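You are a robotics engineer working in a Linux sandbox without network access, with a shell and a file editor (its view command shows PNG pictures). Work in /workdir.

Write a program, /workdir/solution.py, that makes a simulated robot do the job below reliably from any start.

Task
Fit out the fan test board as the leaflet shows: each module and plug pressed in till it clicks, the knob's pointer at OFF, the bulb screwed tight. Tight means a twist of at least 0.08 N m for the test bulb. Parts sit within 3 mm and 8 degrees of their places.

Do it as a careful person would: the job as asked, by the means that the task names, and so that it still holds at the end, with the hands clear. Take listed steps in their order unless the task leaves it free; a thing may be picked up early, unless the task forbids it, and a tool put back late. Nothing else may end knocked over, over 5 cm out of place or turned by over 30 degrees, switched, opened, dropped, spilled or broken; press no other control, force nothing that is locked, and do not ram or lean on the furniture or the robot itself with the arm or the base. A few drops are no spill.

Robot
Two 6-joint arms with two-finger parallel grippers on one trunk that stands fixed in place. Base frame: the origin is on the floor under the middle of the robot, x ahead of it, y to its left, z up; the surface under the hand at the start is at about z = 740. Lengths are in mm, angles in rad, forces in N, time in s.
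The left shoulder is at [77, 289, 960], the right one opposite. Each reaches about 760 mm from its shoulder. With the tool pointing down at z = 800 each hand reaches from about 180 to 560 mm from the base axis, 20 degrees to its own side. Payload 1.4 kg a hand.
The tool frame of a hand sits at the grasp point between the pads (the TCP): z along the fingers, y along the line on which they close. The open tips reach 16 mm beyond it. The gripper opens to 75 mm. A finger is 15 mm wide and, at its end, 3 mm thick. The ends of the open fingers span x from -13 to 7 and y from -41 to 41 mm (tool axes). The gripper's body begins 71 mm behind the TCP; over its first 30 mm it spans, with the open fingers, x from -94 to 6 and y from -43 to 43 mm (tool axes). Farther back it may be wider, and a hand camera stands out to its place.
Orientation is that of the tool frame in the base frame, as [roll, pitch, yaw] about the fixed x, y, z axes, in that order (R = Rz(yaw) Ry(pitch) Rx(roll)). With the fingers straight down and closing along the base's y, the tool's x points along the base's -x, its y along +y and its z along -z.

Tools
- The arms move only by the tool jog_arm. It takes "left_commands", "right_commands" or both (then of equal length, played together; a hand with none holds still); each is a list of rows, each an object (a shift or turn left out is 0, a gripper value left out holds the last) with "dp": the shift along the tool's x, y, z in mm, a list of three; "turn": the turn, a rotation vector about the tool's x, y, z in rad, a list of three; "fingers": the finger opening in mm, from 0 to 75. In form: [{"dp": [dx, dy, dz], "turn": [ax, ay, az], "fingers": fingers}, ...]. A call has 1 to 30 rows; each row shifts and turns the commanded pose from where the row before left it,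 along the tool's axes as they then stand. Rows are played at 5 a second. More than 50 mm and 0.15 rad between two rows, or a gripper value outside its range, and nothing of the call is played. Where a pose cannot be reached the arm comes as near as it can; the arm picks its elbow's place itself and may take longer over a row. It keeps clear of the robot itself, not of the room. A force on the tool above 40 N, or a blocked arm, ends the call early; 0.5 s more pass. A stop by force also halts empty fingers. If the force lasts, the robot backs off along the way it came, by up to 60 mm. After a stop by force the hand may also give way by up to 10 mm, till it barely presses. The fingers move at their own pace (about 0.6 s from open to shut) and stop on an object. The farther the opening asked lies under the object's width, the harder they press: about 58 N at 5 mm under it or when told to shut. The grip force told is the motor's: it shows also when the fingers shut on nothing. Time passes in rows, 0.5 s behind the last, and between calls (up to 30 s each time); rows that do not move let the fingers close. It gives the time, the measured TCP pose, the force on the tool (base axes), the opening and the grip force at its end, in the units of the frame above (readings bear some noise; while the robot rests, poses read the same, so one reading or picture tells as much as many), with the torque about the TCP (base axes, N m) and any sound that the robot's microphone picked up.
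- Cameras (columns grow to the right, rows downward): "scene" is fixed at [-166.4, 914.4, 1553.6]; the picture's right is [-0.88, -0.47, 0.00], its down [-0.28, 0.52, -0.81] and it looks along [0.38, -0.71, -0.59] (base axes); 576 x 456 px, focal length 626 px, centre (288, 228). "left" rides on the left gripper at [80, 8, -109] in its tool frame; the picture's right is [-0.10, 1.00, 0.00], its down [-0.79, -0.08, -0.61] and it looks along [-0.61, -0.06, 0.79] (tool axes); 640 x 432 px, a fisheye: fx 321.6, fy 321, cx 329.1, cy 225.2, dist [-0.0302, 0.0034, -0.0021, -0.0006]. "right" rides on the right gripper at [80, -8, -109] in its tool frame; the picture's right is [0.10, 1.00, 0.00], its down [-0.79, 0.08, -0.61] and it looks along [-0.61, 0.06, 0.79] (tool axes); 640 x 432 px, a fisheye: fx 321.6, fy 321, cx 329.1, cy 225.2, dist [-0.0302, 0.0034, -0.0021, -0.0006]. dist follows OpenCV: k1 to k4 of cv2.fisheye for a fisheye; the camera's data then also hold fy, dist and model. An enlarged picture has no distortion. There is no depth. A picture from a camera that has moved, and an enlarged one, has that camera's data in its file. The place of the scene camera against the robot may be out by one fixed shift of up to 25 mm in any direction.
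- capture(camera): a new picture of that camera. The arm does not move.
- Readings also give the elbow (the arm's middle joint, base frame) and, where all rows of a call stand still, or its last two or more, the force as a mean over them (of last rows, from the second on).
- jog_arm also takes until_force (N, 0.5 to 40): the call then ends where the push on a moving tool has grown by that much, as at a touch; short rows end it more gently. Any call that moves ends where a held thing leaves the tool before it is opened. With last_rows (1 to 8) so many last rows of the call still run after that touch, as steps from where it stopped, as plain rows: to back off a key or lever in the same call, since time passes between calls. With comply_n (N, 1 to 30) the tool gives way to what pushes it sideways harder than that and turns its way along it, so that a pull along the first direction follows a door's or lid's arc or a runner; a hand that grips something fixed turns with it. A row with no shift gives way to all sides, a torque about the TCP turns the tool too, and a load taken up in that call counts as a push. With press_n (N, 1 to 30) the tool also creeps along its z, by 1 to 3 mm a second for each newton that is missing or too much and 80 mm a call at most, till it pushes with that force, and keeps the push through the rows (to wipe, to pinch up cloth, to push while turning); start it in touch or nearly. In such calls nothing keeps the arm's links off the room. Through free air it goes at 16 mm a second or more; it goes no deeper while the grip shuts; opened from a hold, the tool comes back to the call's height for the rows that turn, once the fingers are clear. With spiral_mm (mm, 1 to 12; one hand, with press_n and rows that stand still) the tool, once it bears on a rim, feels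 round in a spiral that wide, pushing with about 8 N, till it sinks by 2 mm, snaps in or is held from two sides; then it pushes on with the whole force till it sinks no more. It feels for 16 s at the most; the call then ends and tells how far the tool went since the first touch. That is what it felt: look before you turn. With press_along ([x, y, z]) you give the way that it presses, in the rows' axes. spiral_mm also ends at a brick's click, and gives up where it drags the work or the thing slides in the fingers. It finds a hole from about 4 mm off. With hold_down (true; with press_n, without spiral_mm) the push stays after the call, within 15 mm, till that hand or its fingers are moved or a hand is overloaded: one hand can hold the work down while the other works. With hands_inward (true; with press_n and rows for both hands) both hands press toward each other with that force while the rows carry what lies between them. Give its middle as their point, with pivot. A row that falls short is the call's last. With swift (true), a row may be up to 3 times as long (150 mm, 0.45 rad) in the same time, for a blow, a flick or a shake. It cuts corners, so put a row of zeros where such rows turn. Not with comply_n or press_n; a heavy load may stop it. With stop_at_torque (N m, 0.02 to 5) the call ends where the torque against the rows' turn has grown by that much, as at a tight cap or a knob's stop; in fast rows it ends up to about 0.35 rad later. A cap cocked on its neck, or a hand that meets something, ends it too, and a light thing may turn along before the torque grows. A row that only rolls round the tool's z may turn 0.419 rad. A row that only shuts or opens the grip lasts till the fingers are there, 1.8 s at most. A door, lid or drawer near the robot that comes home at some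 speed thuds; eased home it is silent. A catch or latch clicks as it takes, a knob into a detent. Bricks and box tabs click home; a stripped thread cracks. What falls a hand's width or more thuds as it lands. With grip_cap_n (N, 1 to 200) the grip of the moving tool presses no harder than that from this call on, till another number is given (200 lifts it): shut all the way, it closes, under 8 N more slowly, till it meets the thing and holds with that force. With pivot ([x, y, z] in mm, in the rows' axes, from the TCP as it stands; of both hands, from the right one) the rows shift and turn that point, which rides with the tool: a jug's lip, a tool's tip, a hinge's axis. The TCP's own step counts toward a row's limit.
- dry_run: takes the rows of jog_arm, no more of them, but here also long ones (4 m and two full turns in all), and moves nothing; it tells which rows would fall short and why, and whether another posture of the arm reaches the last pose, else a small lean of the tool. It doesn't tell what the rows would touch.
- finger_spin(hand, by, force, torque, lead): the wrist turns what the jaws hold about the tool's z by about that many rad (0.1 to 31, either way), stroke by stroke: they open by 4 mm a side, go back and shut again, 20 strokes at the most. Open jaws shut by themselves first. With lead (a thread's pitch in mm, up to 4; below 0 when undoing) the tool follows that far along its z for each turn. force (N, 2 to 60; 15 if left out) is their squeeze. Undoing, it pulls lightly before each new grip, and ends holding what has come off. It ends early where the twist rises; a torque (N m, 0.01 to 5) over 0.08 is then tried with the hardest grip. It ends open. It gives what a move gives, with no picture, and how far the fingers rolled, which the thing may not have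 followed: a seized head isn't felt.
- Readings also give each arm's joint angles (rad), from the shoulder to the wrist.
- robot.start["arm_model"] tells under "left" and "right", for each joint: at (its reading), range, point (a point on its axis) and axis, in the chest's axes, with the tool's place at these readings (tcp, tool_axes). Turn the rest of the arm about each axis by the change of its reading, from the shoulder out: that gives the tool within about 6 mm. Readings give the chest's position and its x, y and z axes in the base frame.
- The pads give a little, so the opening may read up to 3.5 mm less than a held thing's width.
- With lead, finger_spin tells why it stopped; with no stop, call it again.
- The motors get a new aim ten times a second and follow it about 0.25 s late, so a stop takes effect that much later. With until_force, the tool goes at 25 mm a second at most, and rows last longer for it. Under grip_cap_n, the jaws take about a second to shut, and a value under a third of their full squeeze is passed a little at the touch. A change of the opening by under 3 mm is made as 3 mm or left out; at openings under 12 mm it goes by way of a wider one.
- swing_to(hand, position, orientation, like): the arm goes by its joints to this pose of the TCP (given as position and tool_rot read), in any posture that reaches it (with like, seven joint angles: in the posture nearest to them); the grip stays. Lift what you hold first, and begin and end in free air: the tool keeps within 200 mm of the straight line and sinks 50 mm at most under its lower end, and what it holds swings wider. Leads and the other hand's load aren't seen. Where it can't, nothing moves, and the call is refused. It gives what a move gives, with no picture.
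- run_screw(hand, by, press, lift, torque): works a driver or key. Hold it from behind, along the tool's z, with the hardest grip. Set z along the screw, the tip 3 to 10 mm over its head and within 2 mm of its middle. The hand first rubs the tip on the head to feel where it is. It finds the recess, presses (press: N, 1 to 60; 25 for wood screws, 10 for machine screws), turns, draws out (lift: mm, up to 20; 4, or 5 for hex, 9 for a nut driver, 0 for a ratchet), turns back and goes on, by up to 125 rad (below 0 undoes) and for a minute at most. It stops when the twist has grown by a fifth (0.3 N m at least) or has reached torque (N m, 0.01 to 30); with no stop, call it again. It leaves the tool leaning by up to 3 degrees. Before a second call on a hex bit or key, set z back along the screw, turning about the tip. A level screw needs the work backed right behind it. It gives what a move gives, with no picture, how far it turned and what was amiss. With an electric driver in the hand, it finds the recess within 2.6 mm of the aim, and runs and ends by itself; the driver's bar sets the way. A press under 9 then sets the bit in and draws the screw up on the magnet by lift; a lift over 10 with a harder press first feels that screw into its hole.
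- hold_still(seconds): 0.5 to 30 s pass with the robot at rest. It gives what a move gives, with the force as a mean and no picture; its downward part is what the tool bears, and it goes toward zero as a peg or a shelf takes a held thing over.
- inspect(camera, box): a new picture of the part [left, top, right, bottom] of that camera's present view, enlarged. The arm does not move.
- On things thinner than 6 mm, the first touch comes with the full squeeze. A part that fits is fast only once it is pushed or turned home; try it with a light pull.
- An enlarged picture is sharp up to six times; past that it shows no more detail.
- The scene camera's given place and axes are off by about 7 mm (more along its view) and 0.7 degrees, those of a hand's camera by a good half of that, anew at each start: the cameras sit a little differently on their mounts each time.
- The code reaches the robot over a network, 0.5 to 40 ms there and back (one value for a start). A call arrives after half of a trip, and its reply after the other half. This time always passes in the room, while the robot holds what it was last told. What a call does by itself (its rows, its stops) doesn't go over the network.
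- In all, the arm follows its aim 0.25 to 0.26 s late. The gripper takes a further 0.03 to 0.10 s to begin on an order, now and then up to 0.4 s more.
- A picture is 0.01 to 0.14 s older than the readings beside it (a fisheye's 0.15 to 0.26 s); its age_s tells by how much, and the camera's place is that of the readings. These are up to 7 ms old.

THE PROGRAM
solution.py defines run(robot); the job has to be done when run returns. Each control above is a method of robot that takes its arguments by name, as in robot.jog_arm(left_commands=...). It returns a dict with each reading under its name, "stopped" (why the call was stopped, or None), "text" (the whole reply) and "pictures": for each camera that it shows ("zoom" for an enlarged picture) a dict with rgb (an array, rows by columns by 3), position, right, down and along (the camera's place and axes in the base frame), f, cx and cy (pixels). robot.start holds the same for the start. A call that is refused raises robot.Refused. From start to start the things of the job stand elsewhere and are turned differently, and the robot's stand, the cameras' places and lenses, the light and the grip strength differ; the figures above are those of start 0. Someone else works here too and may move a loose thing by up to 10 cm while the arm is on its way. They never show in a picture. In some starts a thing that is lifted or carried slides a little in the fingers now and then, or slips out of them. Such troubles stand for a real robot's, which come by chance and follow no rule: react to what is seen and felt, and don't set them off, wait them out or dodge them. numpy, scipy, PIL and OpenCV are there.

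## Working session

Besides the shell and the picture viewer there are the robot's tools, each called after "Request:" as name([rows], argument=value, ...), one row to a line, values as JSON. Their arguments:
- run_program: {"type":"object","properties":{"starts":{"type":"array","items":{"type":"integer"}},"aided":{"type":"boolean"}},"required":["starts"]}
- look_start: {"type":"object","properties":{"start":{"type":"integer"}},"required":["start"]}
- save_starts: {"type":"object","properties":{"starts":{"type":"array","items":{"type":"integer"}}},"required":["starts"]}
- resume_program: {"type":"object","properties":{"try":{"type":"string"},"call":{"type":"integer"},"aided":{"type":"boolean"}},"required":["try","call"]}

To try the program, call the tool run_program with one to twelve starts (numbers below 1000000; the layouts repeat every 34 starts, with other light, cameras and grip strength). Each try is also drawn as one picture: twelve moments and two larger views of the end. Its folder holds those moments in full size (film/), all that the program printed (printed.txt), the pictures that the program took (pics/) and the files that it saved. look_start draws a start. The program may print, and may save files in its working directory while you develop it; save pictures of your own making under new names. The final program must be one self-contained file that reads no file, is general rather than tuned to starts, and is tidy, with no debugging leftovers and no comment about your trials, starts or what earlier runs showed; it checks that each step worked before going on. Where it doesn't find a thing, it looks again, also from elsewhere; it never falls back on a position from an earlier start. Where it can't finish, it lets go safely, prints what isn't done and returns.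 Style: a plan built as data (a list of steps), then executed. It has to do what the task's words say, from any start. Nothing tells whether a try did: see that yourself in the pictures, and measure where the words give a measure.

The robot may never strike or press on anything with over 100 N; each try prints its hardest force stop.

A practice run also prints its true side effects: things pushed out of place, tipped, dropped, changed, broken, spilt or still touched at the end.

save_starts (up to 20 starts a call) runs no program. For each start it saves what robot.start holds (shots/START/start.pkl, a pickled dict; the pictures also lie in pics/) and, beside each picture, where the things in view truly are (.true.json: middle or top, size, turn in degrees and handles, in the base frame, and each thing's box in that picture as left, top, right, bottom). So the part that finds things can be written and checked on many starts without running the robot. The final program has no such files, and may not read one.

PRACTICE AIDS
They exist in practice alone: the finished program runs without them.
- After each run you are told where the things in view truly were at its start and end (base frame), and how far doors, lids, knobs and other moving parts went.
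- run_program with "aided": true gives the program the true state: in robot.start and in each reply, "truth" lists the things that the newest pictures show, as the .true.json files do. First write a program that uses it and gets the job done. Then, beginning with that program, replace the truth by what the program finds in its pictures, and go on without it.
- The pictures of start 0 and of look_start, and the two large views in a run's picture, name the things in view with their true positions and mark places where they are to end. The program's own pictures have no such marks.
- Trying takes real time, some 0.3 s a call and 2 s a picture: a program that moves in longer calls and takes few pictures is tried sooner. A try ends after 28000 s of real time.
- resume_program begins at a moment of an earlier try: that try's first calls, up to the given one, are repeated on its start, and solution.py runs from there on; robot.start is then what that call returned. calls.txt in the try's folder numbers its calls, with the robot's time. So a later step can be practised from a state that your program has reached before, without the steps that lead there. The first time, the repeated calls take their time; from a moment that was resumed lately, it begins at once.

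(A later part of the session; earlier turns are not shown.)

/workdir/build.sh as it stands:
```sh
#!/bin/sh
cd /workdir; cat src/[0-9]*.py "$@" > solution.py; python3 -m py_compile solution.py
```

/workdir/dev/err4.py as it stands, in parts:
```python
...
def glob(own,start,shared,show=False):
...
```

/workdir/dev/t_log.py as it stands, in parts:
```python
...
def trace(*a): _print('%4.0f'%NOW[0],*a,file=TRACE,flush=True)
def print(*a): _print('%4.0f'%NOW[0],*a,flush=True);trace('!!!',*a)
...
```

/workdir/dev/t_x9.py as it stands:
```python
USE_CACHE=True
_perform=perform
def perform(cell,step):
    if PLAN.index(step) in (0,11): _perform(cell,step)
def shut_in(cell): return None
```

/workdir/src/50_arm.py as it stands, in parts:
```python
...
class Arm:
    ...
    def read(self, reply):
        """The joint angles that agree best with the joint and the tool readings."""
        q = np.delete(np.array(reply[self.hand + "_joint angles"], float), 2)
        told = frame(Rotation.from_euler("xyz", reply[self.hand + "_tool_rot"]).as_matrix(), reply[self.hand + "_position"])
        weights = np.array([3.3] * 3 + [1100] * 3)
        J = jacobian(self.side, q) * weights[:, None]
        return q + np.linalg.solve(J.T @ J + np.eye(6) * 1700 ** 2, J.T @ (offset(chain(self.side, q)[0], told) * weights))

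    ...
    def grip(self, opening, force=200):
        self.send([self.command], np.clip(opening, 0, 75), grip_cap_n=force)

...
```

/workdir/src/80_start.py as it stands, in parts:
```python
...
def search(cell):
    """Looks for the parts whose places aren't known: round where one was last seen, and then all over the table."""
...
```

Request:
run_program(starts=[5,7,12,18,19,21,24,25,2,23])

```text
start 5: the program ran to its end; ended at 364 s after 187 calls; force stops 0; side effects: none; picture: runs/036_start5/film.png
truly, at the start (base frame, mm): bulb holder middle [599.0, 363.0, 763.0], turned 89.0 degrees; capacitor socket middle [511.0, 313.0, 753.0], turned 151.0 degrees; two-pin socket middle [296.0, -181.0, 753.0], turned 17.0 degrees; three-pin socket middle [263.0, 228.0, 753.0], turned -118.0 degrees; main switch middle [312.0, -18.0, 755.0], turned -44.0 degrees; fuse base middle [333.0, -118.0, 753.0], turned 75.0 degrees; pilot lamp middle [309.0, 95.0, 756.0], turned -117.0 degrees; rocker switch middle [318.0, 159.0, 755.0], turned 78.0 degrees; rocker switch middle [383.0, -43.0, 755.0], turned 4.0 degrees; rocker switch middle [239.0, 127.0, 755.0], turned -169.0 degrees; fan regulator middle [367.0, 316.0, 759.0], turned 52.0 degrees; test bulb middle [615.0, -211.0, 759.0], turned 84.0 degrees; fuse carrier middle [293.0, -258.0, 749.0], turned 116.0 degrees; regulator knob middle [269.0, -329.0, 749.0], turned 123.0 degrees; test capacitor middle [447.0, -350.0, 752.0], turned -77.0 degrees; test capacitor middle [249.0, -42.0, 752.0], turned -34.0 degrees
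truly, at the end (base frame, mm): bulb holder middle [511.0, 182.0, 787.0], turned 90.0 degrees; capacitor socket middle [511.0, 313.0, 753.0], turned 151.0 degrees; two-pin socket middle [296.0, -181.0, 753.0], turned 17.0 degrees; three-pin socket middle [263.0, 228.0, 753.0], turned -118.0 degrees; main switch middle [312.0, -18.0, 755.0], turned -44.0 degrees; fuse base middle [333.0, -118.0, 753.0], turned 75.0 degrees; pilot lamp middle [309.0, 95.0, 756.0], turned -117.0 degrees; rocker switch middle [318.0, 159.0, 755.0], turned 78.0 degrees; rocker switch middle [383.0, -43.0, 755.0], turned 4.0 degrees; rocker switch middle [239.0, 127.0, 755.0], turned -169.0 degrees; fan regulator middle [367.0, 316.0, 759.0], turned 52.0 degrees; test bulb middle [511.0, 182.0, 828.0], turned -133.0 degrees; fuse carrier middle [293.0, -258.0, 749.0], turned 116.0 degrees; regulator knob middle [269.0, -329.0, 749.0], turned 123.0 degrees; test capacitor middle [447.0, -350.0, 752.0], turned -77.0 degrees; test capacitor middle [249.0, -42.0, 752.0], turned -34.0 degrees
 360 All parts are fitted.
 364 cpu 6 rss 183 clicks 1

start 7: the program ran to its end; ended at 380 s after 217 calls; force stops 0; side effects: none; picture: runs/036_start7/film.png
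truly, at the start (base frame, mm): bulb holder middle [549.0, 327.0, 763.0], turned -41.0 degrees; capacitor socket middle [426.0, 20.0, 753.0], turned 22.0 degrees; two-pin socket middle [484.0, -425.0, 753.0], turned 82.0 degrees; three-pin socket middle [455.0, 166.0, 753.0], turned 175.0 degrees; main switch middle [424.0, -81.0, 755.0], turned -13.0 degrees; fuse base middle [411.0, 304.0, 753.0], turned 33.0 degrees; pilot lamp middle [440.0, -347.0, 756.0], turned 10.0 degrees; rocker switch middle [384.0, -159.0, 755.0], turned -177.0 degrees; rocker switch middle [376.0, 117.0, 755.0], turned 140.0 degrees; rocker switch middle [360.0, -287.0, 755.0], turned -68.0 degrees; fan regulator middle [377.0, 234.0, 759.0], turned -4.0 degrees; test bulb middle [639.0, -306.0, 782.0], turned -86.0 degrees; fuse carrier middle [331.0, -30.0, 749.0], turned -11.0 degrees; regulator knob middle [452.0, -208.0, 749.0], turned -23.0 degrees; test capacitor middle [412.0, -224.0, 752.0], turned -69.0 degrees; test capacitor middle [681.0, -14.0, 752.0], turned 80.0 degrees
truly, at the end (base frame, mm): bulb holder middle [611.0, 132.0, 787.0], turned -90.0 degrees; capacitor socket middle [426.0, 20.0, 753.0], turned 22.0 degrees; two-pin socket middle [484.0, -425.0, 753.0], turned 82.0 degrees; three-pin socket middle [455.0, 166.0, 753.0], turned 175.0 degrees; main switch middle [424.0, -81.0, 755.0], turned -13.0 degrees; fuse base middle [411.0, 304.0, 753.0], turned 33.0 degrees; pilot lamp middle [440.0, -347.0, 756.0], turned 10.0 degrees; rocker switch middle [384.0, -159.0, 755.0], turned -177.0 degrees; rocker switch middle [376.0, 117.0, 755.0], turned 140.0 degrees; rocker switch middle [360.0, -287.0, 755.0], turned -68.0 degrees; fan regulator middle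 [377.0, 234.0, 759.0], turned -4.0 degrees; test bulb middle [611.0, 132.0, 828.0], turned -59.0 degrees; fuse carrier middle [331.0, -30.0, 749.0], turned -11.0 degrees; regulator knob middle [452.0, -208.0, 749.0], turned -23.0 degrees; test capacitor middle [412.0, -224.0, 752.0], turned -69.0 degrees; test capacitor middle [681.0, -14.0, 752.0], turned 80.0 degrees
 375 All parts are fitted.
 380 cpu 6 rss 183 clicks 1

start 12: the program ran to its end; ended at 345 s after 182 calls; force stops 0; side effects: none; picture: runs/036_start12/film.png
truly, at the start (base frame, mm): bulb holder middle [602.0, 218.0, 763.0], turned -66.0 degrees; capacitor socket middle [477.0, 164.0, 753.0], turned 43.0 degrees; two-pin socket middle [344.0, -160.0, 753.0], turned 176.0 degrees; three-pin socket middle [491.0, 253.0, 753.0], turned -60.0 degrees; main switch middle [367.0, -26.0, 755.0], turned -97.0 degrees; fuse base middle [292.0, 162.0, 753.0], turned -95.0 degrees; pilot lamp middle [359.0, -84.0, 756.0], turned -39.0 degrees; rocker switch middle [412.0, -149.0, 755.0], turned -98.0 degrees; rocker switch middle [369.0, 222.0, 755.0], turned -94.0 degrees; rocker switch middle [638.0, -158.0, 755.0], turned 156.0 degrees; fan regulator middle [360.0, 93.0, 759.0], turned 65.0 degrees; test bulb middle [608.0, -431.0, 776.0], turned -143.0 degrees; fuse carrier middle [533.0, -417.0, 749.0], turned 34.0 degrees; regulator knob middle [413.0, -364.0, 749.0], turned 107.0 degrees; test capacitor middle [308.0, -178.0, 752.0], turned 20.0 degrees; test capacitor middle [403.0, -211.0, 752.0], turned -1.0 degrees
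truly, at the end (base frame, mm): bulb holder middle [561.0, 82.0, 787.0], turned -90.0 degrees; capacitor socket middle [477.0, 164.0, 753.0], turned 43.0 degrees; two-pin socket middle [344.0, -160.0, 753.0], turned 176.0 degrees; three-pin socket middle [491.0, 253.0, 753.0], turned -60.0 degrees; main switch middle [367.0, -26.0, 755.0], turned -97.0 degrees; fuse base middle [292.0, 162.0, 753.0], turned -95.0 degrees; pilot lamp middle [359.0, -84.0, 756.0], turned -39.0 degrees; rocker switch middle [412.0, -149.0, 755.0], turned -98.0 degrees; rocker switch middle [369.0, 222.0, 755.0], turned -94.0 degrees; rocker switch middle [638.0, -158.0, 755.0], turned 156.0 degrees; fan regulator middle [360.0, 93.0, 759.0], turned 65.0 degrees; test bulb middle [561.0, 82.0, 828.0], turned -126.0 degrees; fuse carrier middle [533.0, -417.0, 749.0], turned 34.0 degrees; regulator knob middle [413.0, -364.0, 749.0], turned 107.0 degrees; test capacitor middle [308.0, -178.0, 752.0], turned 20.0 degrees; test capacitor middle [403.0, -211.0, 752.0], turned -1.0 degrees
 338 All parts are fitted.
 345 cpu 5 rss 186 clicks 1

start 18: the program ran to its end; ended at 383 s after 203 calls; force stops 0; side effects: none; picture: runs/036_start18/film.png
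truly, at the start (base frame, mm): bulb holder middle [449.0, 303.0, 763.0], turned -23.0 degrees; capacitor socket middle [647.0, 294.0, 753.0], turned -118.0 degrees; two-pin socket middle [335.0, 35.0, 753.0], turned -65.0 degrees; three-pin socket middle [351.0, 191.0, 753.0], turned -168.0 degrees; main switch middle [345.0, 95.0, 755.0], turned 114.0 degrees; fuse base middle [546.0, 304.0, 753.0], turned 144.0 degrees; pilot lamp middle [584.0, -8.0, 756.0], turned 165.0 degrees; rocker switch middle [486.0, 228.0, 755.0], turned 138.0 degrees; rocker switch middle [272.0, 72.0, 755.0], turned 164.0 degrees; rocker switch middle [415.0, 196.0, 755.0], turned 18.0 degrees; fan regulator middle [296.0, 308.0, 759.0], turned 117.0 degrees; test bulb middle [518.0, -407.0, 759.0], turned 171.0 degrees; fuse carrier middle [324.0, -173.0, 749.0], turned -155.0 degrees; regulator knob middle [343.0, -323.0, 749.0], turned 77.0 degrees; test capacitor middle [261.0, -249.0, 752.0], turned 18.0 degrees; test capacitor middle [339.0, -24.0, 752.0], turned 169.0 degrees
truly, at the end (base frame, mm): bulb holder middle [511.0, 132.0, 787.0], turned -90.0 degrees; capacitor socket middle [647.0, 294.0, 753.0], turned -118.0 degrees; two-pin socket middle [335.0, 35.0, 753.0], turned -65.0 degrees; three-pin socket middle [351.0, 191.0, 753.0], turned -168.0 degrees; main switch middle [345.0, 95.0, 755.0], turned 114.0 degrees; fuse base middle [546.0, 304.0, 753.0], turned 144.0 degrees; pilot lamp middle [584.0, -8.0, 756.0], turned 165.0 degrees; rocker switch middle [486.0, 228.0, 755.0], turned 138.0 degrees; rocker switch middle [272.0, 72.0, 755.0], turned 164.0 degrees; rocker switch middle [415.0, 196.0, 755.0], turned 18.0 degrees; fan regulator middle [296.0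, 308.0, 759.0], turned 117.0 degrees; test bulb middle [511.0, 132.0, 828.0], turned 73.0 degrees; fuse carrier middle [324.0, -173.0, 749.0], turned -155.0 degrees; regulator knob middle [343.0, -323.0, 749.0], turned 77.0 degrees; test capacitor middle [261.0, -249.0, 752.0], turned 18.0 degrees; test capacitor middle [339.0, -24.0, 752.0], turned 169.0 degrees
 379 All parts are fitted.
 383 cpu 7 rss 184 clicks 1

start 19: the program ran to its end; ended at 327 s after 174 calls; force stops 0; side effects: none; picture: runs/036_start19/film.png
truly, at the start (base frame, mm): bulb holder middle [328.0, 207.0, 763.0], turned 46.0 degrees; capacitor socket middle [538.0, 339.0, 753.0], turned 55.0 degrees; two-pin socket middle [307.0, -126.0, 753.0], turned 160.0 degrees; three-pin socket middle [345.0, 367.0, 753.0], turned 102.0 degrees; main switch middle [249.0, -92.0, 755.0], turned 21.0 degrees; fuse base middle [257.0, 109.0, 753.0], turned -91.0 degrees; pilot lamp middle [308.0, -303.0, 756.0], turned 167.0 degrees; rocker switch middle [325.0, 96.0, 755.0], turned 88.0 degrees; rocker switch middle [263.0, -20.0, 755.0], turned 112.0 degrees; rocker switch middle [339.0, 18.0, 755.0], turned 164.0 degrees; fan regulator middle [434.0, 276.0, 759.0], turned -71.0 degrees; test bulb middle [383.0, -72.0, 776.0], turned -104.0 degrees; fuse carrier middle [599.0, -193.0, 749.0], turned -174.0 degrees; regulator knob middle [362.0, -224.0, 749.0], turned 112.0 degrees; test capacitor middle [484.0, -396.0, 752.0], turned 8.0 degrees; test capacitor middle [468.0, -118.0, 752.0], turned -90.0 degrees
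truly, at the end (base frame, mm): bulb holder middle [511.0, 182.0, 787.0], turned 89.0 degrees; capacitor socket middle [538.0, 339.0, 753.0], turned 55.0 degrees; two-pin socket middle [307.0, -126.0, 753.0], turned 160.0 degrees; three-pin socket middle [345.0, 367.0, 753.0], turned 102.0 degrees; main switch middle [249.0, -92.0, 755.0], turned 21.0 degrees; fuse base middle [257.0, 109.0, 753.0], turned -91.0 degrees; pilot lamp middle [308.0, -303.0, 756.0], turned 167.0 degrees; rocker switch middle [325.0, 96.0, 755.0], turned 88.0 degrees; rocker switch middle [263.0, -20.0, 755.0], turned 112.0 degrees; rocker switch middle [339.0, 18.0, 755.0], turned 164.0 degrees; fan regulator middle [434.0, 276.0, 759.0], turned -71.0 degrees; test bulb middle [511.0, 182.0, 828.0], turned -109.0 degrees; fuse carrier middle [599.0, -193.0, 749.0], turned -174.0 degrees; regulator knob middle [362.0, -224.0, 749.0], turned 112.0 degrees; test capacitor middle [484.0, -396.0, 752.0], turned 8.0 degrees; test capacitor middle [468.0, -118.0, 752.0], turned -90.0 degrees
 323 All parts are fitted.
 327 cpu 6 rss 183 clicks 1

start 21: the program ran to its end; ended at 357 s after 186 calls; force stops 0; side effects: none; picture: runs/036_start21/film.png
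truly, at the start (base frame, mm): bulb holder middle [505.0, 184.0, 763.0], turned 174.0 degrees; capacitor socket middle [262.0, 215.0, 753.0], turned 4.0 degrees; two-pin socket middle [216.0, -353.0, 753.0], turned -89.0 degrees; three-pin socket middle [525.0, 110.0, 753.0], turned 71.0 degrees; main switch middle [219.0, -192.0, 755.0], turned 150.0 degrees; fuse base middle [417.0, 157.0, 753.0], turned -5.0 degrees; pilot lamp middle [314.0, -308.0, 756.0], turned 164.0 degrees; rocker switch middle [205.0, 66.0, 755.0], turned -2.0 degrees; rocker switch middle [292.0, -49.0, 755.0], turned 81.0 degrees; rocker switch middle [215.0, -266.0, 755.0], turned -127.0 degrees; fan regulator middle [272.0, 74.0, 759.0], turned 15.0 degrees; test bulb middle [600.0, -362.0, 776.0], turned -51.0 degrees; fuse carrier middle [327.0, -398.0, 749.0], turned -164.0 degrees; regulator knob middle [283.0, -426.0, 749.0], turned -78.0 degrees; test capacitor middle [232.0, -432.0, 752.0], turned 3.0 degrees; test capacitor middle [211.0, -109.0, 752.0], turned -153.0 degrees
truly, at the end (base frame, mm): bulb holder middle [461.0, 32.0, 787.0], turned 90.0 degrees; capacitor socket middle [262.0, 215.0, 753.0], turned 4.0 degrees; two-pin socket middle [216.0, -353.0, 753.0], turned -89.0 degrees; three-pin socket middle [525.0, 110.0, 753.0], turned 71.0 degrees; main switch middle [219.0, -192.0, 755.0], turned 150.0 degrees; fuse base middle [417.0, 157.0, 753.0], turned -5.0 degrees; pilot lamp middle [314.0, -308.0, 756.0], turned 164.0 degrees; rocker switch middle [205.0, 66.0, 755.0], turned -2.0 degrees; rocker switch middle [292.0, -49.0, 755.0], turned 81.0 degrees; rocker switch middle [215.0, -266.0, 755.0], turned -127.0 degrees; fan regulator middle [272.0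, 74.0, 759.0], turned 15.0 degrees; test bulb middle [461.0, 32.0, 828.0], turned -40.0 degrees; fuse carrier middle [327.0, -398.0, 749.0], turned -164.0 degrees; regulator knob middle [283.0, -426.0, 749.0], turned -78.0 degrees; test capacitor middle [232.0, -432.0, 752.0], turned 3.0 degrees; test capacitor middle [211.0, -109.0, 752.0], turned -153.0 degrees
 297 bulb: the fingers can't get round the bulb
 350 All parts are fitted.
 357 cpu 7 rss 186 clicks 1

start 24: the program ran to its end; ended at 367 s after 194 calls; force stops 0; side effects: none; picture: runs/036_start24/film.png
truly, at the start (base frame, mm): bulb holder middle [693.0, 209.0, 763.0], turned -125.0 degrees; capacitor socket middle [499.0, 208.0, 753.0], turned -171.0 degrees; two-pin socket middle [359.0, -288.0, 753.0], turned -52.0 degrees; three-pin socket middle [342.0, 77.0, 753.0], turned -135.0 degrees; main switch middle [287.0, -183.0, 755.0], turned 14.0 degrees; fuse base middle [562.0, 127.0, 753.0], turned -29.0 degrees; pilot lamp middle [249.0, -270.0, 756.0], turned 132.0 degrees; rocker switch middle [422.0, 129.0, 755.0], turned 136.0 degrees; rocker switch middle [253.0, 50.0, 755.0], turned 51.0 degrees; rocker switch middle [287.0, -423.0, 755.0], turned -153.0 degrees; fan regulator middle [398.0, 249.0, 759.0], turned -58.0 degrees; test bulb middle [369.0, -222.0, 776.0], turned 3.0 degrees; fuse carrier middle [316.0, -72.0, 749.0], turned 174.0 degrees; regulator knob middle [340.0, -380.0, 749.0], turned -108.0 degrees; test capacitor middle [368.0, -457.0, 752.0], turned -143.0 degrees; test capacitor middle [496.0, -515.0, 752.0], turned -13.0 degrees
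truly, at the end (base frame, mm): bulb holder middle [511.0, 32.0, 787.0], turned -90.0 degrees; capacitor socket middle [499.0, 208.0, 753.0], turned -171.0 degrees; two-pin socket middle [359.0, -288.0, 753.0], turned -52.0 degrees; three-pin socket middle [342.0, 77.0, 753.0], turned -135.0 degrees; main switch middle [287.0, -183.0, 755.0], turned 14.0 degrees; fuse base middle [562.0, 127.0, 753.0], turned -29.0 degrees; pilot lamp middle [249.0, -270.0, 756.0], turned 132.0 degrees; rocker switch middle [422.0, 129.0, 755.0], turned 136.0 degrees; rocker switch middle [253.0, 50.0, 755.0], turned 51.0 degrees; rocker switch middle [287.0, -423.0, 755.0], turned -153.0 degrees; fan regulator middle [398.0, 249.0, 759.0], turned -58.0 degrees; test bulb middle [511.0, 32.0, 828.0], turned -3.0 degrees; fuse carrier middle [316.0, -72.0, 749.0], turned 174.0 degrees; regulator knob middle [340.0, -380.0, 749.0], turned -108.0 degrees; test capacitor middle [368.0, -457.0, 752.0], turned -143.0 degrees; test capacitor middle [496.0, -515.0, 752.0], turned -13.0 degrees
 360 All parts are fitted.
 367 cpu 6 rss 184 clicks 1

start 25: the program ran to its end; ended at 330 s after 173 calls; force stops 0; side effects: none; picture: runs/036_start25/film.png
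truly, at the start (base frame, mm): bulb holder middle [493.0, 327.0, 763.0], turned -32.0 degrees; capacitor socket middle [606.0, 333.0, 753.0], turned -154.0 degrees; two-pin socket middle [386.0, -13.0, 753.0], turned 147.0 degrees; three-pin socket middle [372.0, 383.0, 753.0], turned 146.0 degrees; main switch middle [331.0, 297.0, 755.0], turned 168.0 degrees; fuse base middle [614.0, 174.0, 753.0], turned -1.0 degrees; pilot lamp middle [408.0, -289.0, 756.0], turned 49.0 degrees; rocker switch middle [410.0, 307.0, 755.0], turned 29.0 degrees; rocker switch middle [348.0, -71.0, 755.0], turned -84.0 degrees; rocker switch middle [416.0, -89.0, 755.0], turned 23.0 degrees; fan regulator middle [383.0, 192.0, 759.0], turned -142.0 degrees; test bulb middle [622.0, -36.0, 776.0], turned 135.0 degrees; fuse carrier middle [516.0, -344.0, 749.0], turned -142.0 degrees; regulator knob middle [416.0, -179.0, 749.0], turned -46.0 degrees; test capacitor middle [405.0, 116.0, 752.0], turned -93.0 degrees; test capacitor middle [666.0, -196.0, 752.0], turned 134.0 degrees
truly, at the end (base frame, mm): bulb holder middle [561.0, 182.0, 787.0], turned -90.0 degrees; capacitor socket middle [606.0, 333.0, 753.0], turned -154.0 degrees; two-pin socket middle [386.0, -13.0, 753.0], turned 147.0 degrees; three-pin socket middle [372.0, 383.0, 753.0], turned 146.0 degrees; main switch middle [331.0, 297.0, 755.0], turned 168.0 degrees; fuse base middle [614.0, 174.0, 753.0], turned -1.0 degrees; pilot lamp middle [408.0, -289.0, 756.0], turned 49.0 degrees; rocker switch middle [410.0, 307.0, 755.0], turned 29.0 degrees; rocker switch middle [348.0, -71.0, 755.0], turned -84.0 degrees; rocker switch middle [416.0, -89.0, 755.0], turned 23.0 degrees; fan regulator middle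 [383.0, 192.0, 759.0], turned -142.0 degrees; test bulb middle [561.0, 182.0, 828.0], turned 129.0 degrees; fuse carrier middle [516.0, -344.0, 749.0], turned -142.0 degrees; regulator knob middle [416.0, -179.0, 749.0], turned -46.0 degrees; test capacitor middle [405.0, 116.0, 752.0], turned -93.0 degrees; test capacitor middle [666.0, -196.0, 752.0], turned 134.0 degrees
 325 All parts are fitted.
 330 cpu 7 rss 184 clicks 1

start 2: the program ran to its end; ended at 329 s after 172 calls; force stops 0; side effects: none; picture: runs/036_start2/film.png
truly, at the start (base frame, mm): bulb holder middle [466.0, 267.0, 763.0], turned -1.0 degrees; capacitor socket middle [264.0, 295.0, 753.0], turned -105.0 degrees; two-pin socket middle [271.0, -91.0, 753.0], turned -121.0 degrees; three-pin socket middle [306.0, 129.0, 753.0], turned 26.0 degrees; main switch middle [234.0, 143.0, 755.0], turned -45.0 degrees; fuse base middle [336.0, -23.0, 753.0], turned 0.0 degrees; pilot lamp middle [275.0, -21.0, 756.0], turned 125.0 degrees; rocker switch middle [306.0, -218.0, 755.0], turned 160.0 degrees; rocker switch middle [525.0, -41.0, 755.0], turned 11.0 degrees; rocker switch middle [270.0, 46.0, 755.0], turned 52.0 degrees; fan regulator middle [340.0, 222.0, 759.0], turned -62.0 degrees; test bulb middle [466.0, -287.0, 782.0], turned -99.0 degrees; fuse carrier middle [589.0, -273.0, 749.0], turned -35.0 degrees; regulator knob middle [365.0, -418.0, 749.0], turned 21.0 degrees; test capacitor middle [271.0, -161.0, 752.0], turned 29.0 degrees; test capacitor middle [422.0, -359.0, 752.0], turned 113.0 degrees
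truly, at the end (base frame, mm): bulb holder middle [461.0, 132.0, 787.0], turned -90.0 degrees; capacitor socket middle [264.0, 295.0, 753.0], turned -105.0 degrees; two-pin socket middle [271.0, -91.0, 753.0], turned -121.0 degrees; three-pin socket middle [306.0, 129.0, 753.0], turned 26.0 degrees; main switch middle [234.0, 143.0, 755.0], turned -45.0 degrees; fuse base middle [336.0, -23.0, 753.0], turned 0.0 degrees; pilot lamp middle [275.0, -21.0, 756.0], turned 125.0 degrees; rocker switch middle [306.0, -218.0, 755.0], turned 160.0 degrees; rocker switch middle [525.0, -41.0, 755.0], turned 11.0 degrees; rocker switch middle [270.0, 46.0, 755.0], turned 52.0 degrees; fan regulator middle [340.0, 222.0, 759.0], turned -62.0 degrees; test bulb middle [461.0, 132.0, 828.0], turned -95.0 degrees; fuse carrier middle [589.0, -273.0, 749.0], turned -35.0 degrees; regulator knob middle [365.0, -418.0, 749.0], turned 21.0 degrees; test capacitor middle [271.0, -161.0, 752.0], turned 29.0 degrees; test capacitor middle [422.0, -359.0, 752.0], turned 113.0 degrees
 324 All parts are fitted.
 329 cpu 6 rss 184 clicks 1

start 23: the program ran to its end; ended at 356 s after 193 calls; force stops 0; side effects: none; picture: runs/036_start23/film.png
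truly, at the start (base frame, mm): bulb holder middle [465.0, 283.0, 763.0], turned -61.0 degrees; capacitor socket middle [661.0, 282.0, 753.0], turned 150.0 degrees; two-pin socket middle [397.0, -377.0, 753.0], turned 93.0 degrees; three-pin socket middle [388.0, 223.0, 753.0], turned 169.0 degrees; main switch middle [535.0, 179.0, 755.0], turned -127.0 degrees; fuse base middle [370.0, -43.0, 753.0], turned 175.0 degrees; pilot lamp middle [360.0, -138.0, 756.0], turned 111.0 degrees; rocker switch middle [363.0, 132.0, 755.0], turned 104.0 degrees; rocker switch middle [628.0, -13.0, 755.0], turned 143.0 degrees; rocker switch middle [312.0, -350.0, 755.0], turned 134.0 degrees; fan regulator middle [375.0, 293.0, 759.0], turned -98.0 degrees; test bulb middle [643.0, -345.0, 776.0], turned -147.0 degrees; fuse carrier middle [473.0, -198.0, 749.0], turned -35.0 degrees; regulator knob middle [370.0, -302.0, 749.0], turned -33.0 degrees; test capacitor middle [429.0, -112.0, 752.0], turned -87.0 degrees; test capacitor middle [633.0, -418.0, 752.0], turned -97.0 degrees
truly, at the end (base frame, mm): bulb holder middle [561.0, 82.0, 787.0], turned -90.0 degrees; capacitor socket middle [661.0, 282.0, 753.0], turned 150.0 degrees; two-pin socket middle [397.0, -377.0, 753.0], turned 93.0 degrees; three-pin socket middle [388.0, 223.0, 753.0], turned 169.0 degrees; main switch middle [535.0, 179.0, 755.0], turned -127.0 degrees; fuse base middle [370.0, -43.0, 753.0], turned 175.0 degrees; pilot lamp middle [360.0, -138.0, 756.0], turned 111.0 degrees; rocker switch middle [363.0, 132.0, 755.0], turned 104.0 degrees; rocker switch middle [628.0, -13.0, 755.0], turned 143.0 degrees; rocker switch middle [312.0, -350.0, 755.0], turned 134.0 degrees; fan regulator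 middle [375.0, 293.0, 759.0], turned -98.0 degrees; test bulb middle [561.0, 82.0, 828.0], turned -84.0 degrees; fuse carrier middle [473.0, -198.0, 749.0], turned -35.0 degrees; regulator knob middle [370.0, -302.0, 749.0], turned -33.0 degrees; test capacitor middle [429.0, -112.0, 752.0], turned -87.0 degrees; test capacitor middle [633.0, -418.0, 752.0], turned -97.0 degrees
 351 All parts are fitted.
 356 cpu 6 rss 184 clicks 1
```

```bash
cd /workdir && cat > dev/b1.py <<'EOF'
import glob,re,sys,numpy as np
for f in sorted(glob.glob('runs/%s_*/trace.txt'%sys.argv[1])):
    out=[];L=open(f).read().split('\n');inb=False;h=9
    for i,l in enumerate(L):
        if '===== ' in l: inb=l.endswith('bulb')
        if not inb: continue
        if 'eased' in l or 'leaned' in l: out.append(l.split()[1][0]+l[l.index('['):][:16])
        if 'pop' in l: out.append('POP')
        if 'in seat' in l:
            h=float(l.split('[')[1].split()[2])
            if h<.9: out.append('|%.1f'%h)
        m=re.search(r'stroke (\d+) \[(.*)\] (-?\d)',l)
        if m and h<.9:
            x=np.array(m.group(2).split(),float);out.append('%.1f/%.0f'%(x[5],np.hypot(*x[:2])))
    print(f.split('/')[1][4:],' '.join(out))
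EOF
python3 -m dev.b1 036
```

```text
start12 e[-0.1 -0.2 -6.4  |0.4 -0.1/0 0.6/1 |0.0 1.0/0 |-0.1 1.0/1 |-0.0
start18 e[-0.   0.2 -6.4  POP |0.5 0.0/1 -0.1/2 -0.2/2 0.1/1 |-0.4 -0.1/0 0.4/0 0.3/1 0.8/1 |-0.6 0.7/2 |-0.8 0.5/1 0.5/0 0.7/2 |-0.9
start19 POP e[-0.2  0.7 -6.2  |0.5 0.0/1 -0.1/1 -0.0/1 -0.1/1 |-0.4 0.1/0 -0.1/0 0.2/1 0.5/1 |-1.3 0.6/1 |-1.1 0.7/1 |-1.1 0.9/2 |-1.3
start2 e[-0.5 -0.3 -5.8  |0.2 0.1/1 0.3/0 0.2/1 0.1/1 |-0.5 0.6/1 |-0.8 1.2/2 |-0.8 1.2/2 |-0.8
start21 POP e[-1.   0.2 -6.6  |0.1 0.1/1 0.4/1 1.2/1 |-0.3 |-0.4 1.3/3 |-0.3 1.1/1 |-0.5 0.9/2 |-0.3
start23 e[-0.   0.9 -6.3  |0.6 0.3/0 0.5/0 1.0/1 |-0.1 0.8/1 |-0.1 1.1/1 |-0.2
start24 POP e[-0.  -1.1 -6.7  |0.8 0.1/0 0.1/0 -0.1/0 0.4/1 |-0.0 0.8/0 |-0.3 0.9/0 |-0.2 0.8/1 |-0.2
start25 e[-0.8 -0.1 -7.3  |0.3 0.3/0 -0.1/1 0.0/1 -0.1/2 |-0.4 0.8/0 |-0.6 0.8/2 |-0.7 1.0/3 |-0.6
start5 e[ 0.1  0.1 -6.9  |0.2 -0.3/0 -0.2/0 -0.1/0 0.1/1 |-0.6 -0.4/0 0.3/1 0.6/2 |-1.2 0.8/3 |-1.2 1.0/3 |-1.1
start7 e[ 0.1  0.5 -6.5  |0.7 0.3/1 0.5/0 0.3/1 0.2/1 |0.0 0.3/0 0.4/0 0.8/0 |-0.6 1.1/2 |-0.8 0.8/2 |-0.7
```

```bash
cd /workdir && for k in 19 21 18; do grep -A7 -B1 "HEARD pop" runs/036_start$k/trace.txt | cut -c1-90; done; cat > dev/t_x10.py <<'EOF'
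_land=land
def land(arm,rim,aim):
    if arm.part.kind!='bulb': return _land(arm,rim,aim)
    arm.grip(arm.gap-14,5)
    return _land(arm,rim,aim)
EOF
./build.sh dev/t_log.py dev/t_x9.py dev/t_x10.py
```

```text
  63 settled 0.4 [ 0.3 -0.2  0.8 -0.   0.2  0.1]
  66 HEARD pop
  66 eased [-0.2  0.7 -6.2  0.  -0.   0.2]
  75 stroke 80 [ 0.5  0.7 -0.5  0.1  0.1  0.2] -1
  86 reg 0.76 [-0.5 -0.6 -0.3 -0.1 -0.   0. ]
  86 in seat 0.63 shown 0.83 [-0.   0.1  6.3 -0.1 -0.6  0. ]
  90 at grip [ 0.8 -0.2  0.1 -0.  -0.2 -0. ] 60.8 44.0
 100 stroke 80 [-0.2 -0.6 -1.5 -0.2  0.3  0.1] 0
 105 reg 0.75 [-0.4 -0.5  0.1 -0.   0.1 -0. ]
  73 settled 0.8 [ 0.2 -0.1  1.2 -0.2 -0.3  0. ]
  76 HEARD pop
  76 eased [-1.   0.2 -6.6 -0.1  0.2  0.1]
  80 stroke 30 [ 0.5 -0.1  0.2  0.2  0.1 -0. ] -1
  95 reg 0.80 [-0.2  0.1  0.4 -0.1 -0.  -0. ]
  95 in seat 0.74 shown 0.82 [ 0.  -0.1  6.2 -0.4  0.   0. ]
  99 at grip [ 0.2  0.6  0.2 -0.2 -0.   0. ] 59.8 44.0
 109 stroke 80 [-0.2 -1.1 -1.   0.   0.2  0.1] 0
 115 reg 0.81 [-0.2  0.   0.1 -0.1  0.  -0. ]
 122 eased [-0.   0.2 -6.4  0.1 -0.1  0. ]
 126 HEARD pop
 126 stroke 30 [ 0.3  0.3 -0.5 -0.  -0.1  0.4] -1
 136 reg 0.76 [-0.1 -0.3 -0.1 -0.  -0.   0. ]
 136 in seat 0.67 shown 0.82 [-0.1 -0.1  5.6 -0.9  0.3 -0. ]
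 141 at grip [ 0.5 -0.2  0.5  0.4 -0.5  0.1] 61.2 44.0
 151 stroke 80 [-0.3 -0.6 -0.8 -0.   0.1 -0.3] 0
 157 reg 0.77 [-0.3  0.1 -0.2 -0.1 -0.  -0. ]
 157 in seat 0.74 shown 0.79 [-0.2 -0.2  5.2 -0.7  0.8 -0. ]
```

Request:
run_program(starts=[18,19,21,24,12,5])

```text
start 18: the program ran to its end; ended at 378 s after 196 calls; force stops 0; side effects: none; picture: runs/037_start18/film.png
truly, at the start (base frame, mm): bulb holder middle [449.0, 303.0, 763.0], turned -23.0 degrees; capacitor socket middle [647.0, 294.0, 753.0], turned -118.0 degrees; two-pin socket middle [335.0, 35.0, 753.0], turned -65.0 degrees; three-pin socket middle [351.0, 191.0, 753.0], turned -168.0 degrees; main switch middle [345.0, 95.0, 755.0], turned 114.0 degrees; fuse base middle [546.0, 304.0, 753.0], turned 144.0 degrees; pilot lamp middle [584.0, -8.0, 756.0], turned 165.0 degrees; rocker switch middle [486.0, 228.0, 755.0], turned 138.0 degrees; rocker switch middle [272.0, 72.0, 755.0], turned 164.0 degrees; rocker switch middle [415.0, 196.0, 755.0], turned 18.0 degrees; fan regulator middle [296.0, 308.0, 759.0], turned 117.0 degrees; test bulb middle [518.0, -407.0, 759.0], turned 171.0 degrees; fuse carrier middle [324.0, -173.0, 749.0], turned -155.0 degrees; regulator knob middle [343.0, -323.0, 749.0], turned 77.0 degrees; test capacitor middle [261.0, -249.0, 752.0], turned 18.0 degrees; test capacitor middle [339.0, -24.0, 752.0], turned 169.0 degrees
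truly, at the end (base frame, mm): bulb holder middle [511.0, 132.0, 787.0], turned -90.0 degrees; capacitor socket middle [647.0, 294.0, 753.0], turned -118.0 degrees; two-pin socket middle [335.0, 35.0, 753.0], turned -65.0 degrees; three-pin socket middle [351.0, 191.0, 753.0], turned -168.0 degrees; main switch middle [345.0, 95.0, 755.0], turned 114.0 degrees; fuse base middle [546.0, 304.0, 753.0], turned 144.0 degrees; pilot lamp middle [584.0, -8.0, 756.0], turned 165.0 degrees; rocker switch middle [486.0, 228.0, 755.0], turned 138.0 degrees; rocker switch middle [272.0, 72.0, 755.0], turned 164.0 degrees; rocker switch middle [415.0, 196.0, 755.0], turned 18.0 degrees; fan regulator middle [296.0, 308.0, 759.0], turned 117.0 degrees; test bulb middle [511.0, 132.0, 828.0], turned -16.0 degrees; fuse carrier middle [324.0, -173.0, 749.0], turned -155.0 degrees; regulator knob middle [343.0, -323.0, 749.0], turned 77.0 degrees; test capacitor middle [261.0, -249.0, 752.0], turned 18.0 degrees; test capacitor middle [339.0, -24.0, 752.0], turned 169.0 degrees
 373 All parts are fitted.
 378 cpu 7 rss 183 clicks 1

start 19: the program ran to its end; ended at 337 s after 180 calls; force stops 0; side effects: none; picture: runs/037_start19/film.png
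truly, at the start (base frame, mm): bulb holder middle [328.0, 207.0, 763.0], turned 46.0 degrees; capacitor socket middle [538.0, 339.0, 753.0], turned 55.0 degrees; two-pin socket middle [307.0, -126.0, 753.0], turned 160.0 degrees; three-pin socket middle [345.0, 367.0, 753.0], turned 102.0 degrees; main switch middle [249.0, -92.0, 755.0], turned 21.0 degrees; fuse base middle [257.0, 109.0, 753.0], turned -91.0 degrees; pilot lamp middle [308.0, -303.0, 756.0], turned 167.0 degrees; rocker switch middle [325.0, 96.0, 755.0], turned 88.0 degrees; rocker switch middle [263.0, -20.0, 755.0], turned 112.0 degrees; rocker switch middle [339.0, 18.0, 755.0], turned 164.0 degrees; fan regulator middle [434.0, 276.0, 759.0], turned -71.0 degrees; test bulb middle [383.0, -72.0, 776.0], turned -104.0 degrees; fuse carrier middle [599.0, -193.0, 749.0], turned -174.0 degrees; regulator knob middle [362.0, -224.0, 749.0], turned 112.0 degrees; test capacitor middle [484.0, -396.0, 752.0], turned 8.0 degrees; test capacitor middle [468.0, -118.0, 752.0], turned -90.0 degrees
truly, at the end (base frame, mm): bulb holder middle [511.0, 182.0, 787.0], turned 90.0 degrees; capacitor socket middle [538.0, 339.0, 753.0], turned 55.0 degrees; two-pin socket middle [307.0, -126.0, 753.0], turned 160.0 degrees; three-pin socket middle [345.0, 367.0, 753.0], turned 102.0 degrees; main switch middle [249.0, -92.0, 755.0], turned 21.0 degrees; fuse base middle [257.0, 109.0, 753.0], turned -91.0 degrees; pilot lamp middle [308.0, -303.0, 756.0], turned 167.0 degrees; rocker switch middle [325.0, 96.0, 755.0], turned 88.0 degrees; rocker switch middle [263.0, -20.0, 755.0], turned 112.0 degrees; rocker switch middle [339.0, 18.0, 755.0], turned 164.0 degrees; fan regulator middle [434.0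, 276.0, 759.0], turned -71.0 degrees; test bulb middle [511.0, 182.0, 828.0], turned -108.0 degrees; fuse carrier middle [599.0, -193.0, 749.0], turned -174.0 degrees; regulator knob middle [362.0, -224.0, 749.0], turned 112.0 degrees; test capacitor middle [484.0, -396.0, 752.0], turned 8.0 degrees; test capacitor middle [468.0, -118.0, 752.0], turned -90.0 degrees
 332 All parts are fitted.
 337 cpu 6 rss 183 clicks 1

start 21: the program ran to its end; ended at 327 s after 169 calls; force stops 0; side effects: none; picture: runs/037_start21/film.png
truly, at the start (base frame, mm): bulb holder middle [505.0, 184.0, 763.0], turned 174.0 degrees; capacitor socket middle [262.0, 215.0, 753.0], turned 4.0 degrees; two-pin socket middle [216.0, -353.0, 753.0], turned -89.0 degrees; three-pin socket middle [525.0, 110.0, 753.0], turned 71.0 degrees; main switch middle [219.0, -192.0, 755.0], turned 150.0 degrees; fuse base middle [417.0, 157.0, 753.0], turned -5.0 degrees; pilot lamp middle [314.0, -308.0, 756.0], turned 164.0 degrees; rocker switch middle [205.0, 66.0, 755.0], turned -2.0 degrees; rocker switch middle [292.0, -49.0, 755.0], turned 81.0 degrees; rocker switch middle [215.0, -266.0, 755.0], turned -127.0 degrees; fan regulator middle [272.0, 74.0, 759.0], turned 15.0 degrees; test bulb middle [600.0, -362.0, 776.0], turned -51.0 degrees; fuse carrier middle [327.0, -398.0, 749.0], turned -164.0 degrees; regulator knob middle [283.0, -426.0, 749.0], turned -78.0 degrees; test capacitor middle [232.0, -432.0, 752.0], turned 3.0 degrees; test capacitor middle [211.0, -109.0, 752.0], turned -153.0 degrees
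truly, at the end (base frame, mm): bulb holder middle [461.0, 32.0, 787.0], turned 90.0 degrees; capacitor socket middle [262.0, 215.0, 753.0], turned 4.0 degrees; two-pin socket middle [216.0, -353.0, 753.0], turned -89.0 degrees; three-pin socket middle [525.0, 110.0, 753.0], turned 71.0 degrees; main switch middle [219.0, -192.0, 755.0], turned 150.0 degrees; fuse base middle [417.0, 157.0, 753.0], turned -5.0 degrees; pilot lamp middle [314.0, -308.0, 756.0], turned 164.0 degrees; rocker switch middle [205.0, 66.0, 755.0], turned -2.0 degrees; rocker switch middle [292.0, -49.0, 755.0], turned 81.0 degrees; rocker switch middle [215.0, -266.0, 755.0], turned -127.0 degrees; fan regulator middle [272.0, 74.0, 759.0], turned 15.0 degrees; test bulb middle [461.0, 32.0, 828.0], turned -39.0 degrees; fuse carrier middle [327.0, -398.0, 749.0], turned -164.0 degrees; regulator knob middle [283.0, -426.0, 749.0], turned -78.0 degrees; test capacitor middle [232.0, -432.0, 752.0], turned 3.0 degrees; test capacitor middle [211.0, -109.0, 752.0], turned -153.0 degrees
 323 All parts are fitted.
 327 cpu 6 rss 183 clicks 1

start 24: the program ran to its end; ended at 331 s after 170 calls; force stops 0; side effects: none; picture: runs/037_start24/film.png
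truly, at the start (base frame, mm): bulb holder middle [693.0, 209.0, 763.0], turned -125.0 degrees; capacitor socket middle [499.0, 208.0, 753.0], turned -171.0 degrees; two-pin socket middle [359.0, -288.0, 753.0], turned -52.0 degrees; three-pin socket middle [342.0, 77.0, 753.0], turned -135.0 degrees; main switch middle [287.0, -183.0, 755.0], turned 14.0 degrees; fuse base middle [562.0, 127.0, 753.0], turned -29.0 degrees; pilot lamp middle [249.0, -270.0, 756.0], turned 132.0 degrees; rocker switch middle [422.0, 129.0, 755.0], turned 136.0 degrees; rocker switch middle [253.0, 50.0, 755.0], turned 51.0 degrees; rocker switch middle [287.0, -423.0, 755.0], turned -153.0 degrees; fan regulator middle [398.0, 249.0, 759.0], turned -58.0 degrees; test bulb middle [369.0, -222.0, 776.0], turned 3.0 degrees; fuse carrier middle [316.0, -72.0, 749.0], turned 174.0 degrees; regulator knob middle [340.0, -380.0, 749.0], turned -108.0 degrees; test capacitor middle [368.0, -457.0, 752.0], turned -143.0 degrees; test capacitor middle [496.0, -515.0, 752.0], turned -13.0 degrees
truly, at the end (base frame, mm): bulb holder middle [511.0, 32.0, 787.0], turned -90.0 degrees; capacitor socket middle [499.0, 208.0, 753.0], turned -171.0 degrees; two-pin socket middle [359.0, -288.0, 753.0], turned -52.0 degrees; three-pin socket middle [342.0, 77.0, 753.0], turned -135.0 degrees; main switch middle [287.0, -183.0, 755.0], turned 14.0 degrees; fuse base middle [562.0, 127.0, 753.0], turned -29.0 degrees; pilot lamp middle [249.0, -270.0, 756.0], turned 132.0 degrees; rocker switch middle [422.0, 129.0, 755.0], turned 136.0 degrees; rocker switch middle [253.0, 50.0, 755.0], turned 51.0 degrees; rocker switch middle [287.0, -423.0, 755.0], turned -153.0 degrees; fan regulator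 middle [398.0, 249.0, 759.0], turned -58.0 degrees; test bulb middle [511.0, 32.0, 828.0], turned -3.0 degrees; fuse carrier middle [316.0, -72.0, 749.0], turned 174.0 degrees; regulator knob middle [340.0, -380.0, 749.0], turned -108.0 degrees; test capacitor middle [368.0, -457.0, 752.0], turned -143.0 degrees; test capacitor middle [496.0, -515.0, 752.0], turned -13.0 degrees
 324 All parts are fitted.
 331 cpu 6 rss 183 clicks 1

start 12: the program ran to its end; ended at 336 s after 180 calls; force stops 0; side effects: none; picture: runs/037_start12/film.png
truly, at the start (base frame, mm): bulb holder middle [602.0, 218.0, 763.0], turned -66.0 degrees; capacitor socket middle [477.0, 164.0, 753.0], turned 43.0 degrees; two-pin socket middle [344.0, -160.0, 753.0], turned 176.0 degrees; three-pin socket middle [491.0, 253.0, 753.0], turned -60.0 degrees; main switch middle [367.0, -26.0, 755.0], turned -97.0 degrees; fuse base middle [292.0, 162.0, 753.0], turned -95.0 degrees; pilot lamp middle [359.0, -84.0, 756.0], turned -39.0 degrees; rocker switch middle [412.0, -149.0, 755.0], turned -98.0 degrees; rocker switch middle [369.0, 222.0, 755.0], turned -94.0 degrees; rocker switch middle [638.0, -158.0, 755.0], turned 156.0 degrees; fan regulator middle [360.0, 93.0, 759.0], turned 65.0 degrees; test bulb middle [608.0, -431.0, 776.0], turned -143.0 degrees; fuse carrier middle [533.0, -417.0, 749.0], turned 34.0 degrees; regulator knob middle [413.0, -364.0, 749.0], turned 107.0 degrees; test capacitor middle [308.0, -178.0, 752.0], turned 20.0 degrees; test capacitor middle [403.0, -211.0, 752.0], turned -1.0 degrees
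truly, at the end (base frame, mm): bulb holder middle [561.0, 82.0, 787.0], turned -90.0 degrees; capacitor socket middle [477.0, 164.0, 753.0], turned 43.0 degrees; two-pin socket middle [344.0, -160.0, 753.0], turned 176.0 degrees; three-pin socket middle [491.0, 253.0, 753.0], turned -60.0 degrees; main switch middle [367.0, -26.0, 755.0], turned -97.0 degrees; fuse base middle [292.0, 162.0, 753.0], turned -95.0 degrees; pilot lamp middle [359.0, -84.0, 756.0], turned -39.0 degrees; rocker switch middle [412.0, -149.0, 755.0], turned -98.0 degrees; rocker switch middle [369.0, 222.0, 755.0], turned -94.0 degrees; rocker switch middle [638.0, -158.0, 755.0], turned 156.0 degrees; fan regulator middle [360.0, 93.0, 759.0], turned 65.0 degrees; test bulb middle [561.0, 82.0, 828.0], turned -126.0 degrees; fuse carrier middle [533.0, -417.0, 749.0], turned 34.0 degrees; regulator knob middle [413.0, -364.0, 749.0], turned 107.0 degrees; test capacitor middle [308.0, -178.0, 752.0], turned 20.0 degrees; test capacitor middle [403.0, -211.0, 752.0], turned -1.0 degrees
 329 All parts are fitted.
 336 cpu 5 rss 185 clicks 1

start 5: the program ran to its end; ended at 355 s after 186 calls; force stops 0; side effects: none; picture: runs/037_start5/film.png
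truly, at the start (base frame, mm): bulb holder middle [599.0, 363.0, 763.0], turned 89.0 degrees; capacitor socket middle [511.0, 313.0, 753.0], turned 151.0 degrees; two-pin socket middle [296.0, -181.0, 753.0], turned 17.0 degrees; three-pin socket middle [263.0, 228.0, 753.0], turned -118.0 degrees; main switch middle [312.0, -18.0, 755.0], turned -44.0 degrees; fuse base middle [333.0, -118.0, 753.0], turned 75.0 degrees; pilot lamp middle [309.0, 95.0, 756.0], turned -117.0 degrees; rocker switch middle [318.0, 159.0, 755.0], turned 78.0 degrees; rocker switch middle [383.0, -43.0, 755.0], turned 4.0 degrees; rocker switch middle [239.0, 127.0, 755.0], turned -169.0 degrees; fan regulator middle [367.0, 316.0, 759.0], turned 52.0 degrees; test bulb middle [615.0, -211.0, 759.0], turned 84.0 degrees; fuse carrier middle [293.0, -258.0, 749.0], turned 116.0 degrees; regulator knob middle [269.0, -329.0, 749.0], turned 123.0 degrees; test capacitor middle [447.0, -350.0, 752.0], turned -77.0 degrees; test capacitor middle [249.0, -42.0, 752.0], turned -34.0 degrees
truly, at the end (base frame, mm): bulb holder middle [511.0, 182.0, 787.0], turned 90.0 degrees; capacitor socket middle [511.0, 313.0, 753.0], turned 151.0 degrees; two-pin socket middle [296.0, -181.0, 753.0], turned 17.0 degrees; three-pin socket middle [263.0, 228.0, 753.0], turned -118.0 degrees; main switch middle [312.0, -18.0, 755.0], turned -44.0 degrees; fuse base middle [333.0, -118.0, 753.0], turned 75.0 degrees; pilot lamp middle [309.0, 95.0, 756.0], turned -117.0 degrees; rocker switch middle [318.0, 159.0, 755.0], turned 78.0 degrees; rocker switch middle [383.0, -43.0, 755.0], turned 4.0 degrees; rocker switch middle [239.0, 127.0, 755.0], turned -169.0 degrees; fan regulator middle [367.0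, 316.0, 759.0], turned 52.0 degrees; test bulb middle [511.0, 182.0, 828.0], turned -133.0 degrees; fuse carrier middle [293.0, -258.0, 749.0], turned 116.0 degrees; regulator knob middle [269.0, -329.0, 749.0], turned 123.0 degrees; test capacitor middle [447.0, -350.0, 752.0], turned -77.0 degrees; test capacitor middle [249.0, -42.0, 752.0], turned -34.0 degrees
 350 All parts are fitted.
 355 cpu 6 rss 183 clicks 1
```

```bash
cd /workdir && python3 -m dev.b1 037
```

```text
start12 e[ 0.  -0.2 -7.   |0.4 0.3/1 0.5/0 1.0/0 |-0.1 1.2/1 |-0.1 0.8/0 |-0.1
start18 e[-0.7  0.4 -6.9  |0.8 0.0/0 -0.0/0 0.0/0 -0.2/1 |-0.0 -0.1/0 0.0/1 0.2/1 0.3/2 |-0.6 0.5/2 0.4/1 0.2/2 0.5/2 |-0.6 0.3/1 0.3/1 0.4/2 0.3/2 |-0.8 0.4/1 0.6/0 |-0.6
start19 e[-0.8  1.3 -7.1  |0.5 -0.0/1 0.0/1 -0.1/2 -0.2/2 |-0.3 0.1/1 -0.2/1 -0.0/1 0.8/1 |-1.1 0.9/3 |-0.9 0.7/2 |-1.2
start21 e[-1.3 -0.1 -6.3  |0.3 -0.0/0 0.6/0 |-0.2 1.0/2 |-0.3 0.9/0 |-0.3
start24 e[ 0.1 -0.7 -6.3  |-0.1 1.3/1 |-0.2 1.1/2 |-0.2 0.9/1 |-0.1
start5 e[ 1.   0.3 -6.2  |0.3 0.0/0 0.1/0 -0.1/0 -0.2/0 |-0.7 -0.0/0 0.3/1 0.4/2 0.5/4 |-1.2 0.8/3 |-1.1 0.8/3 |-1.2
```

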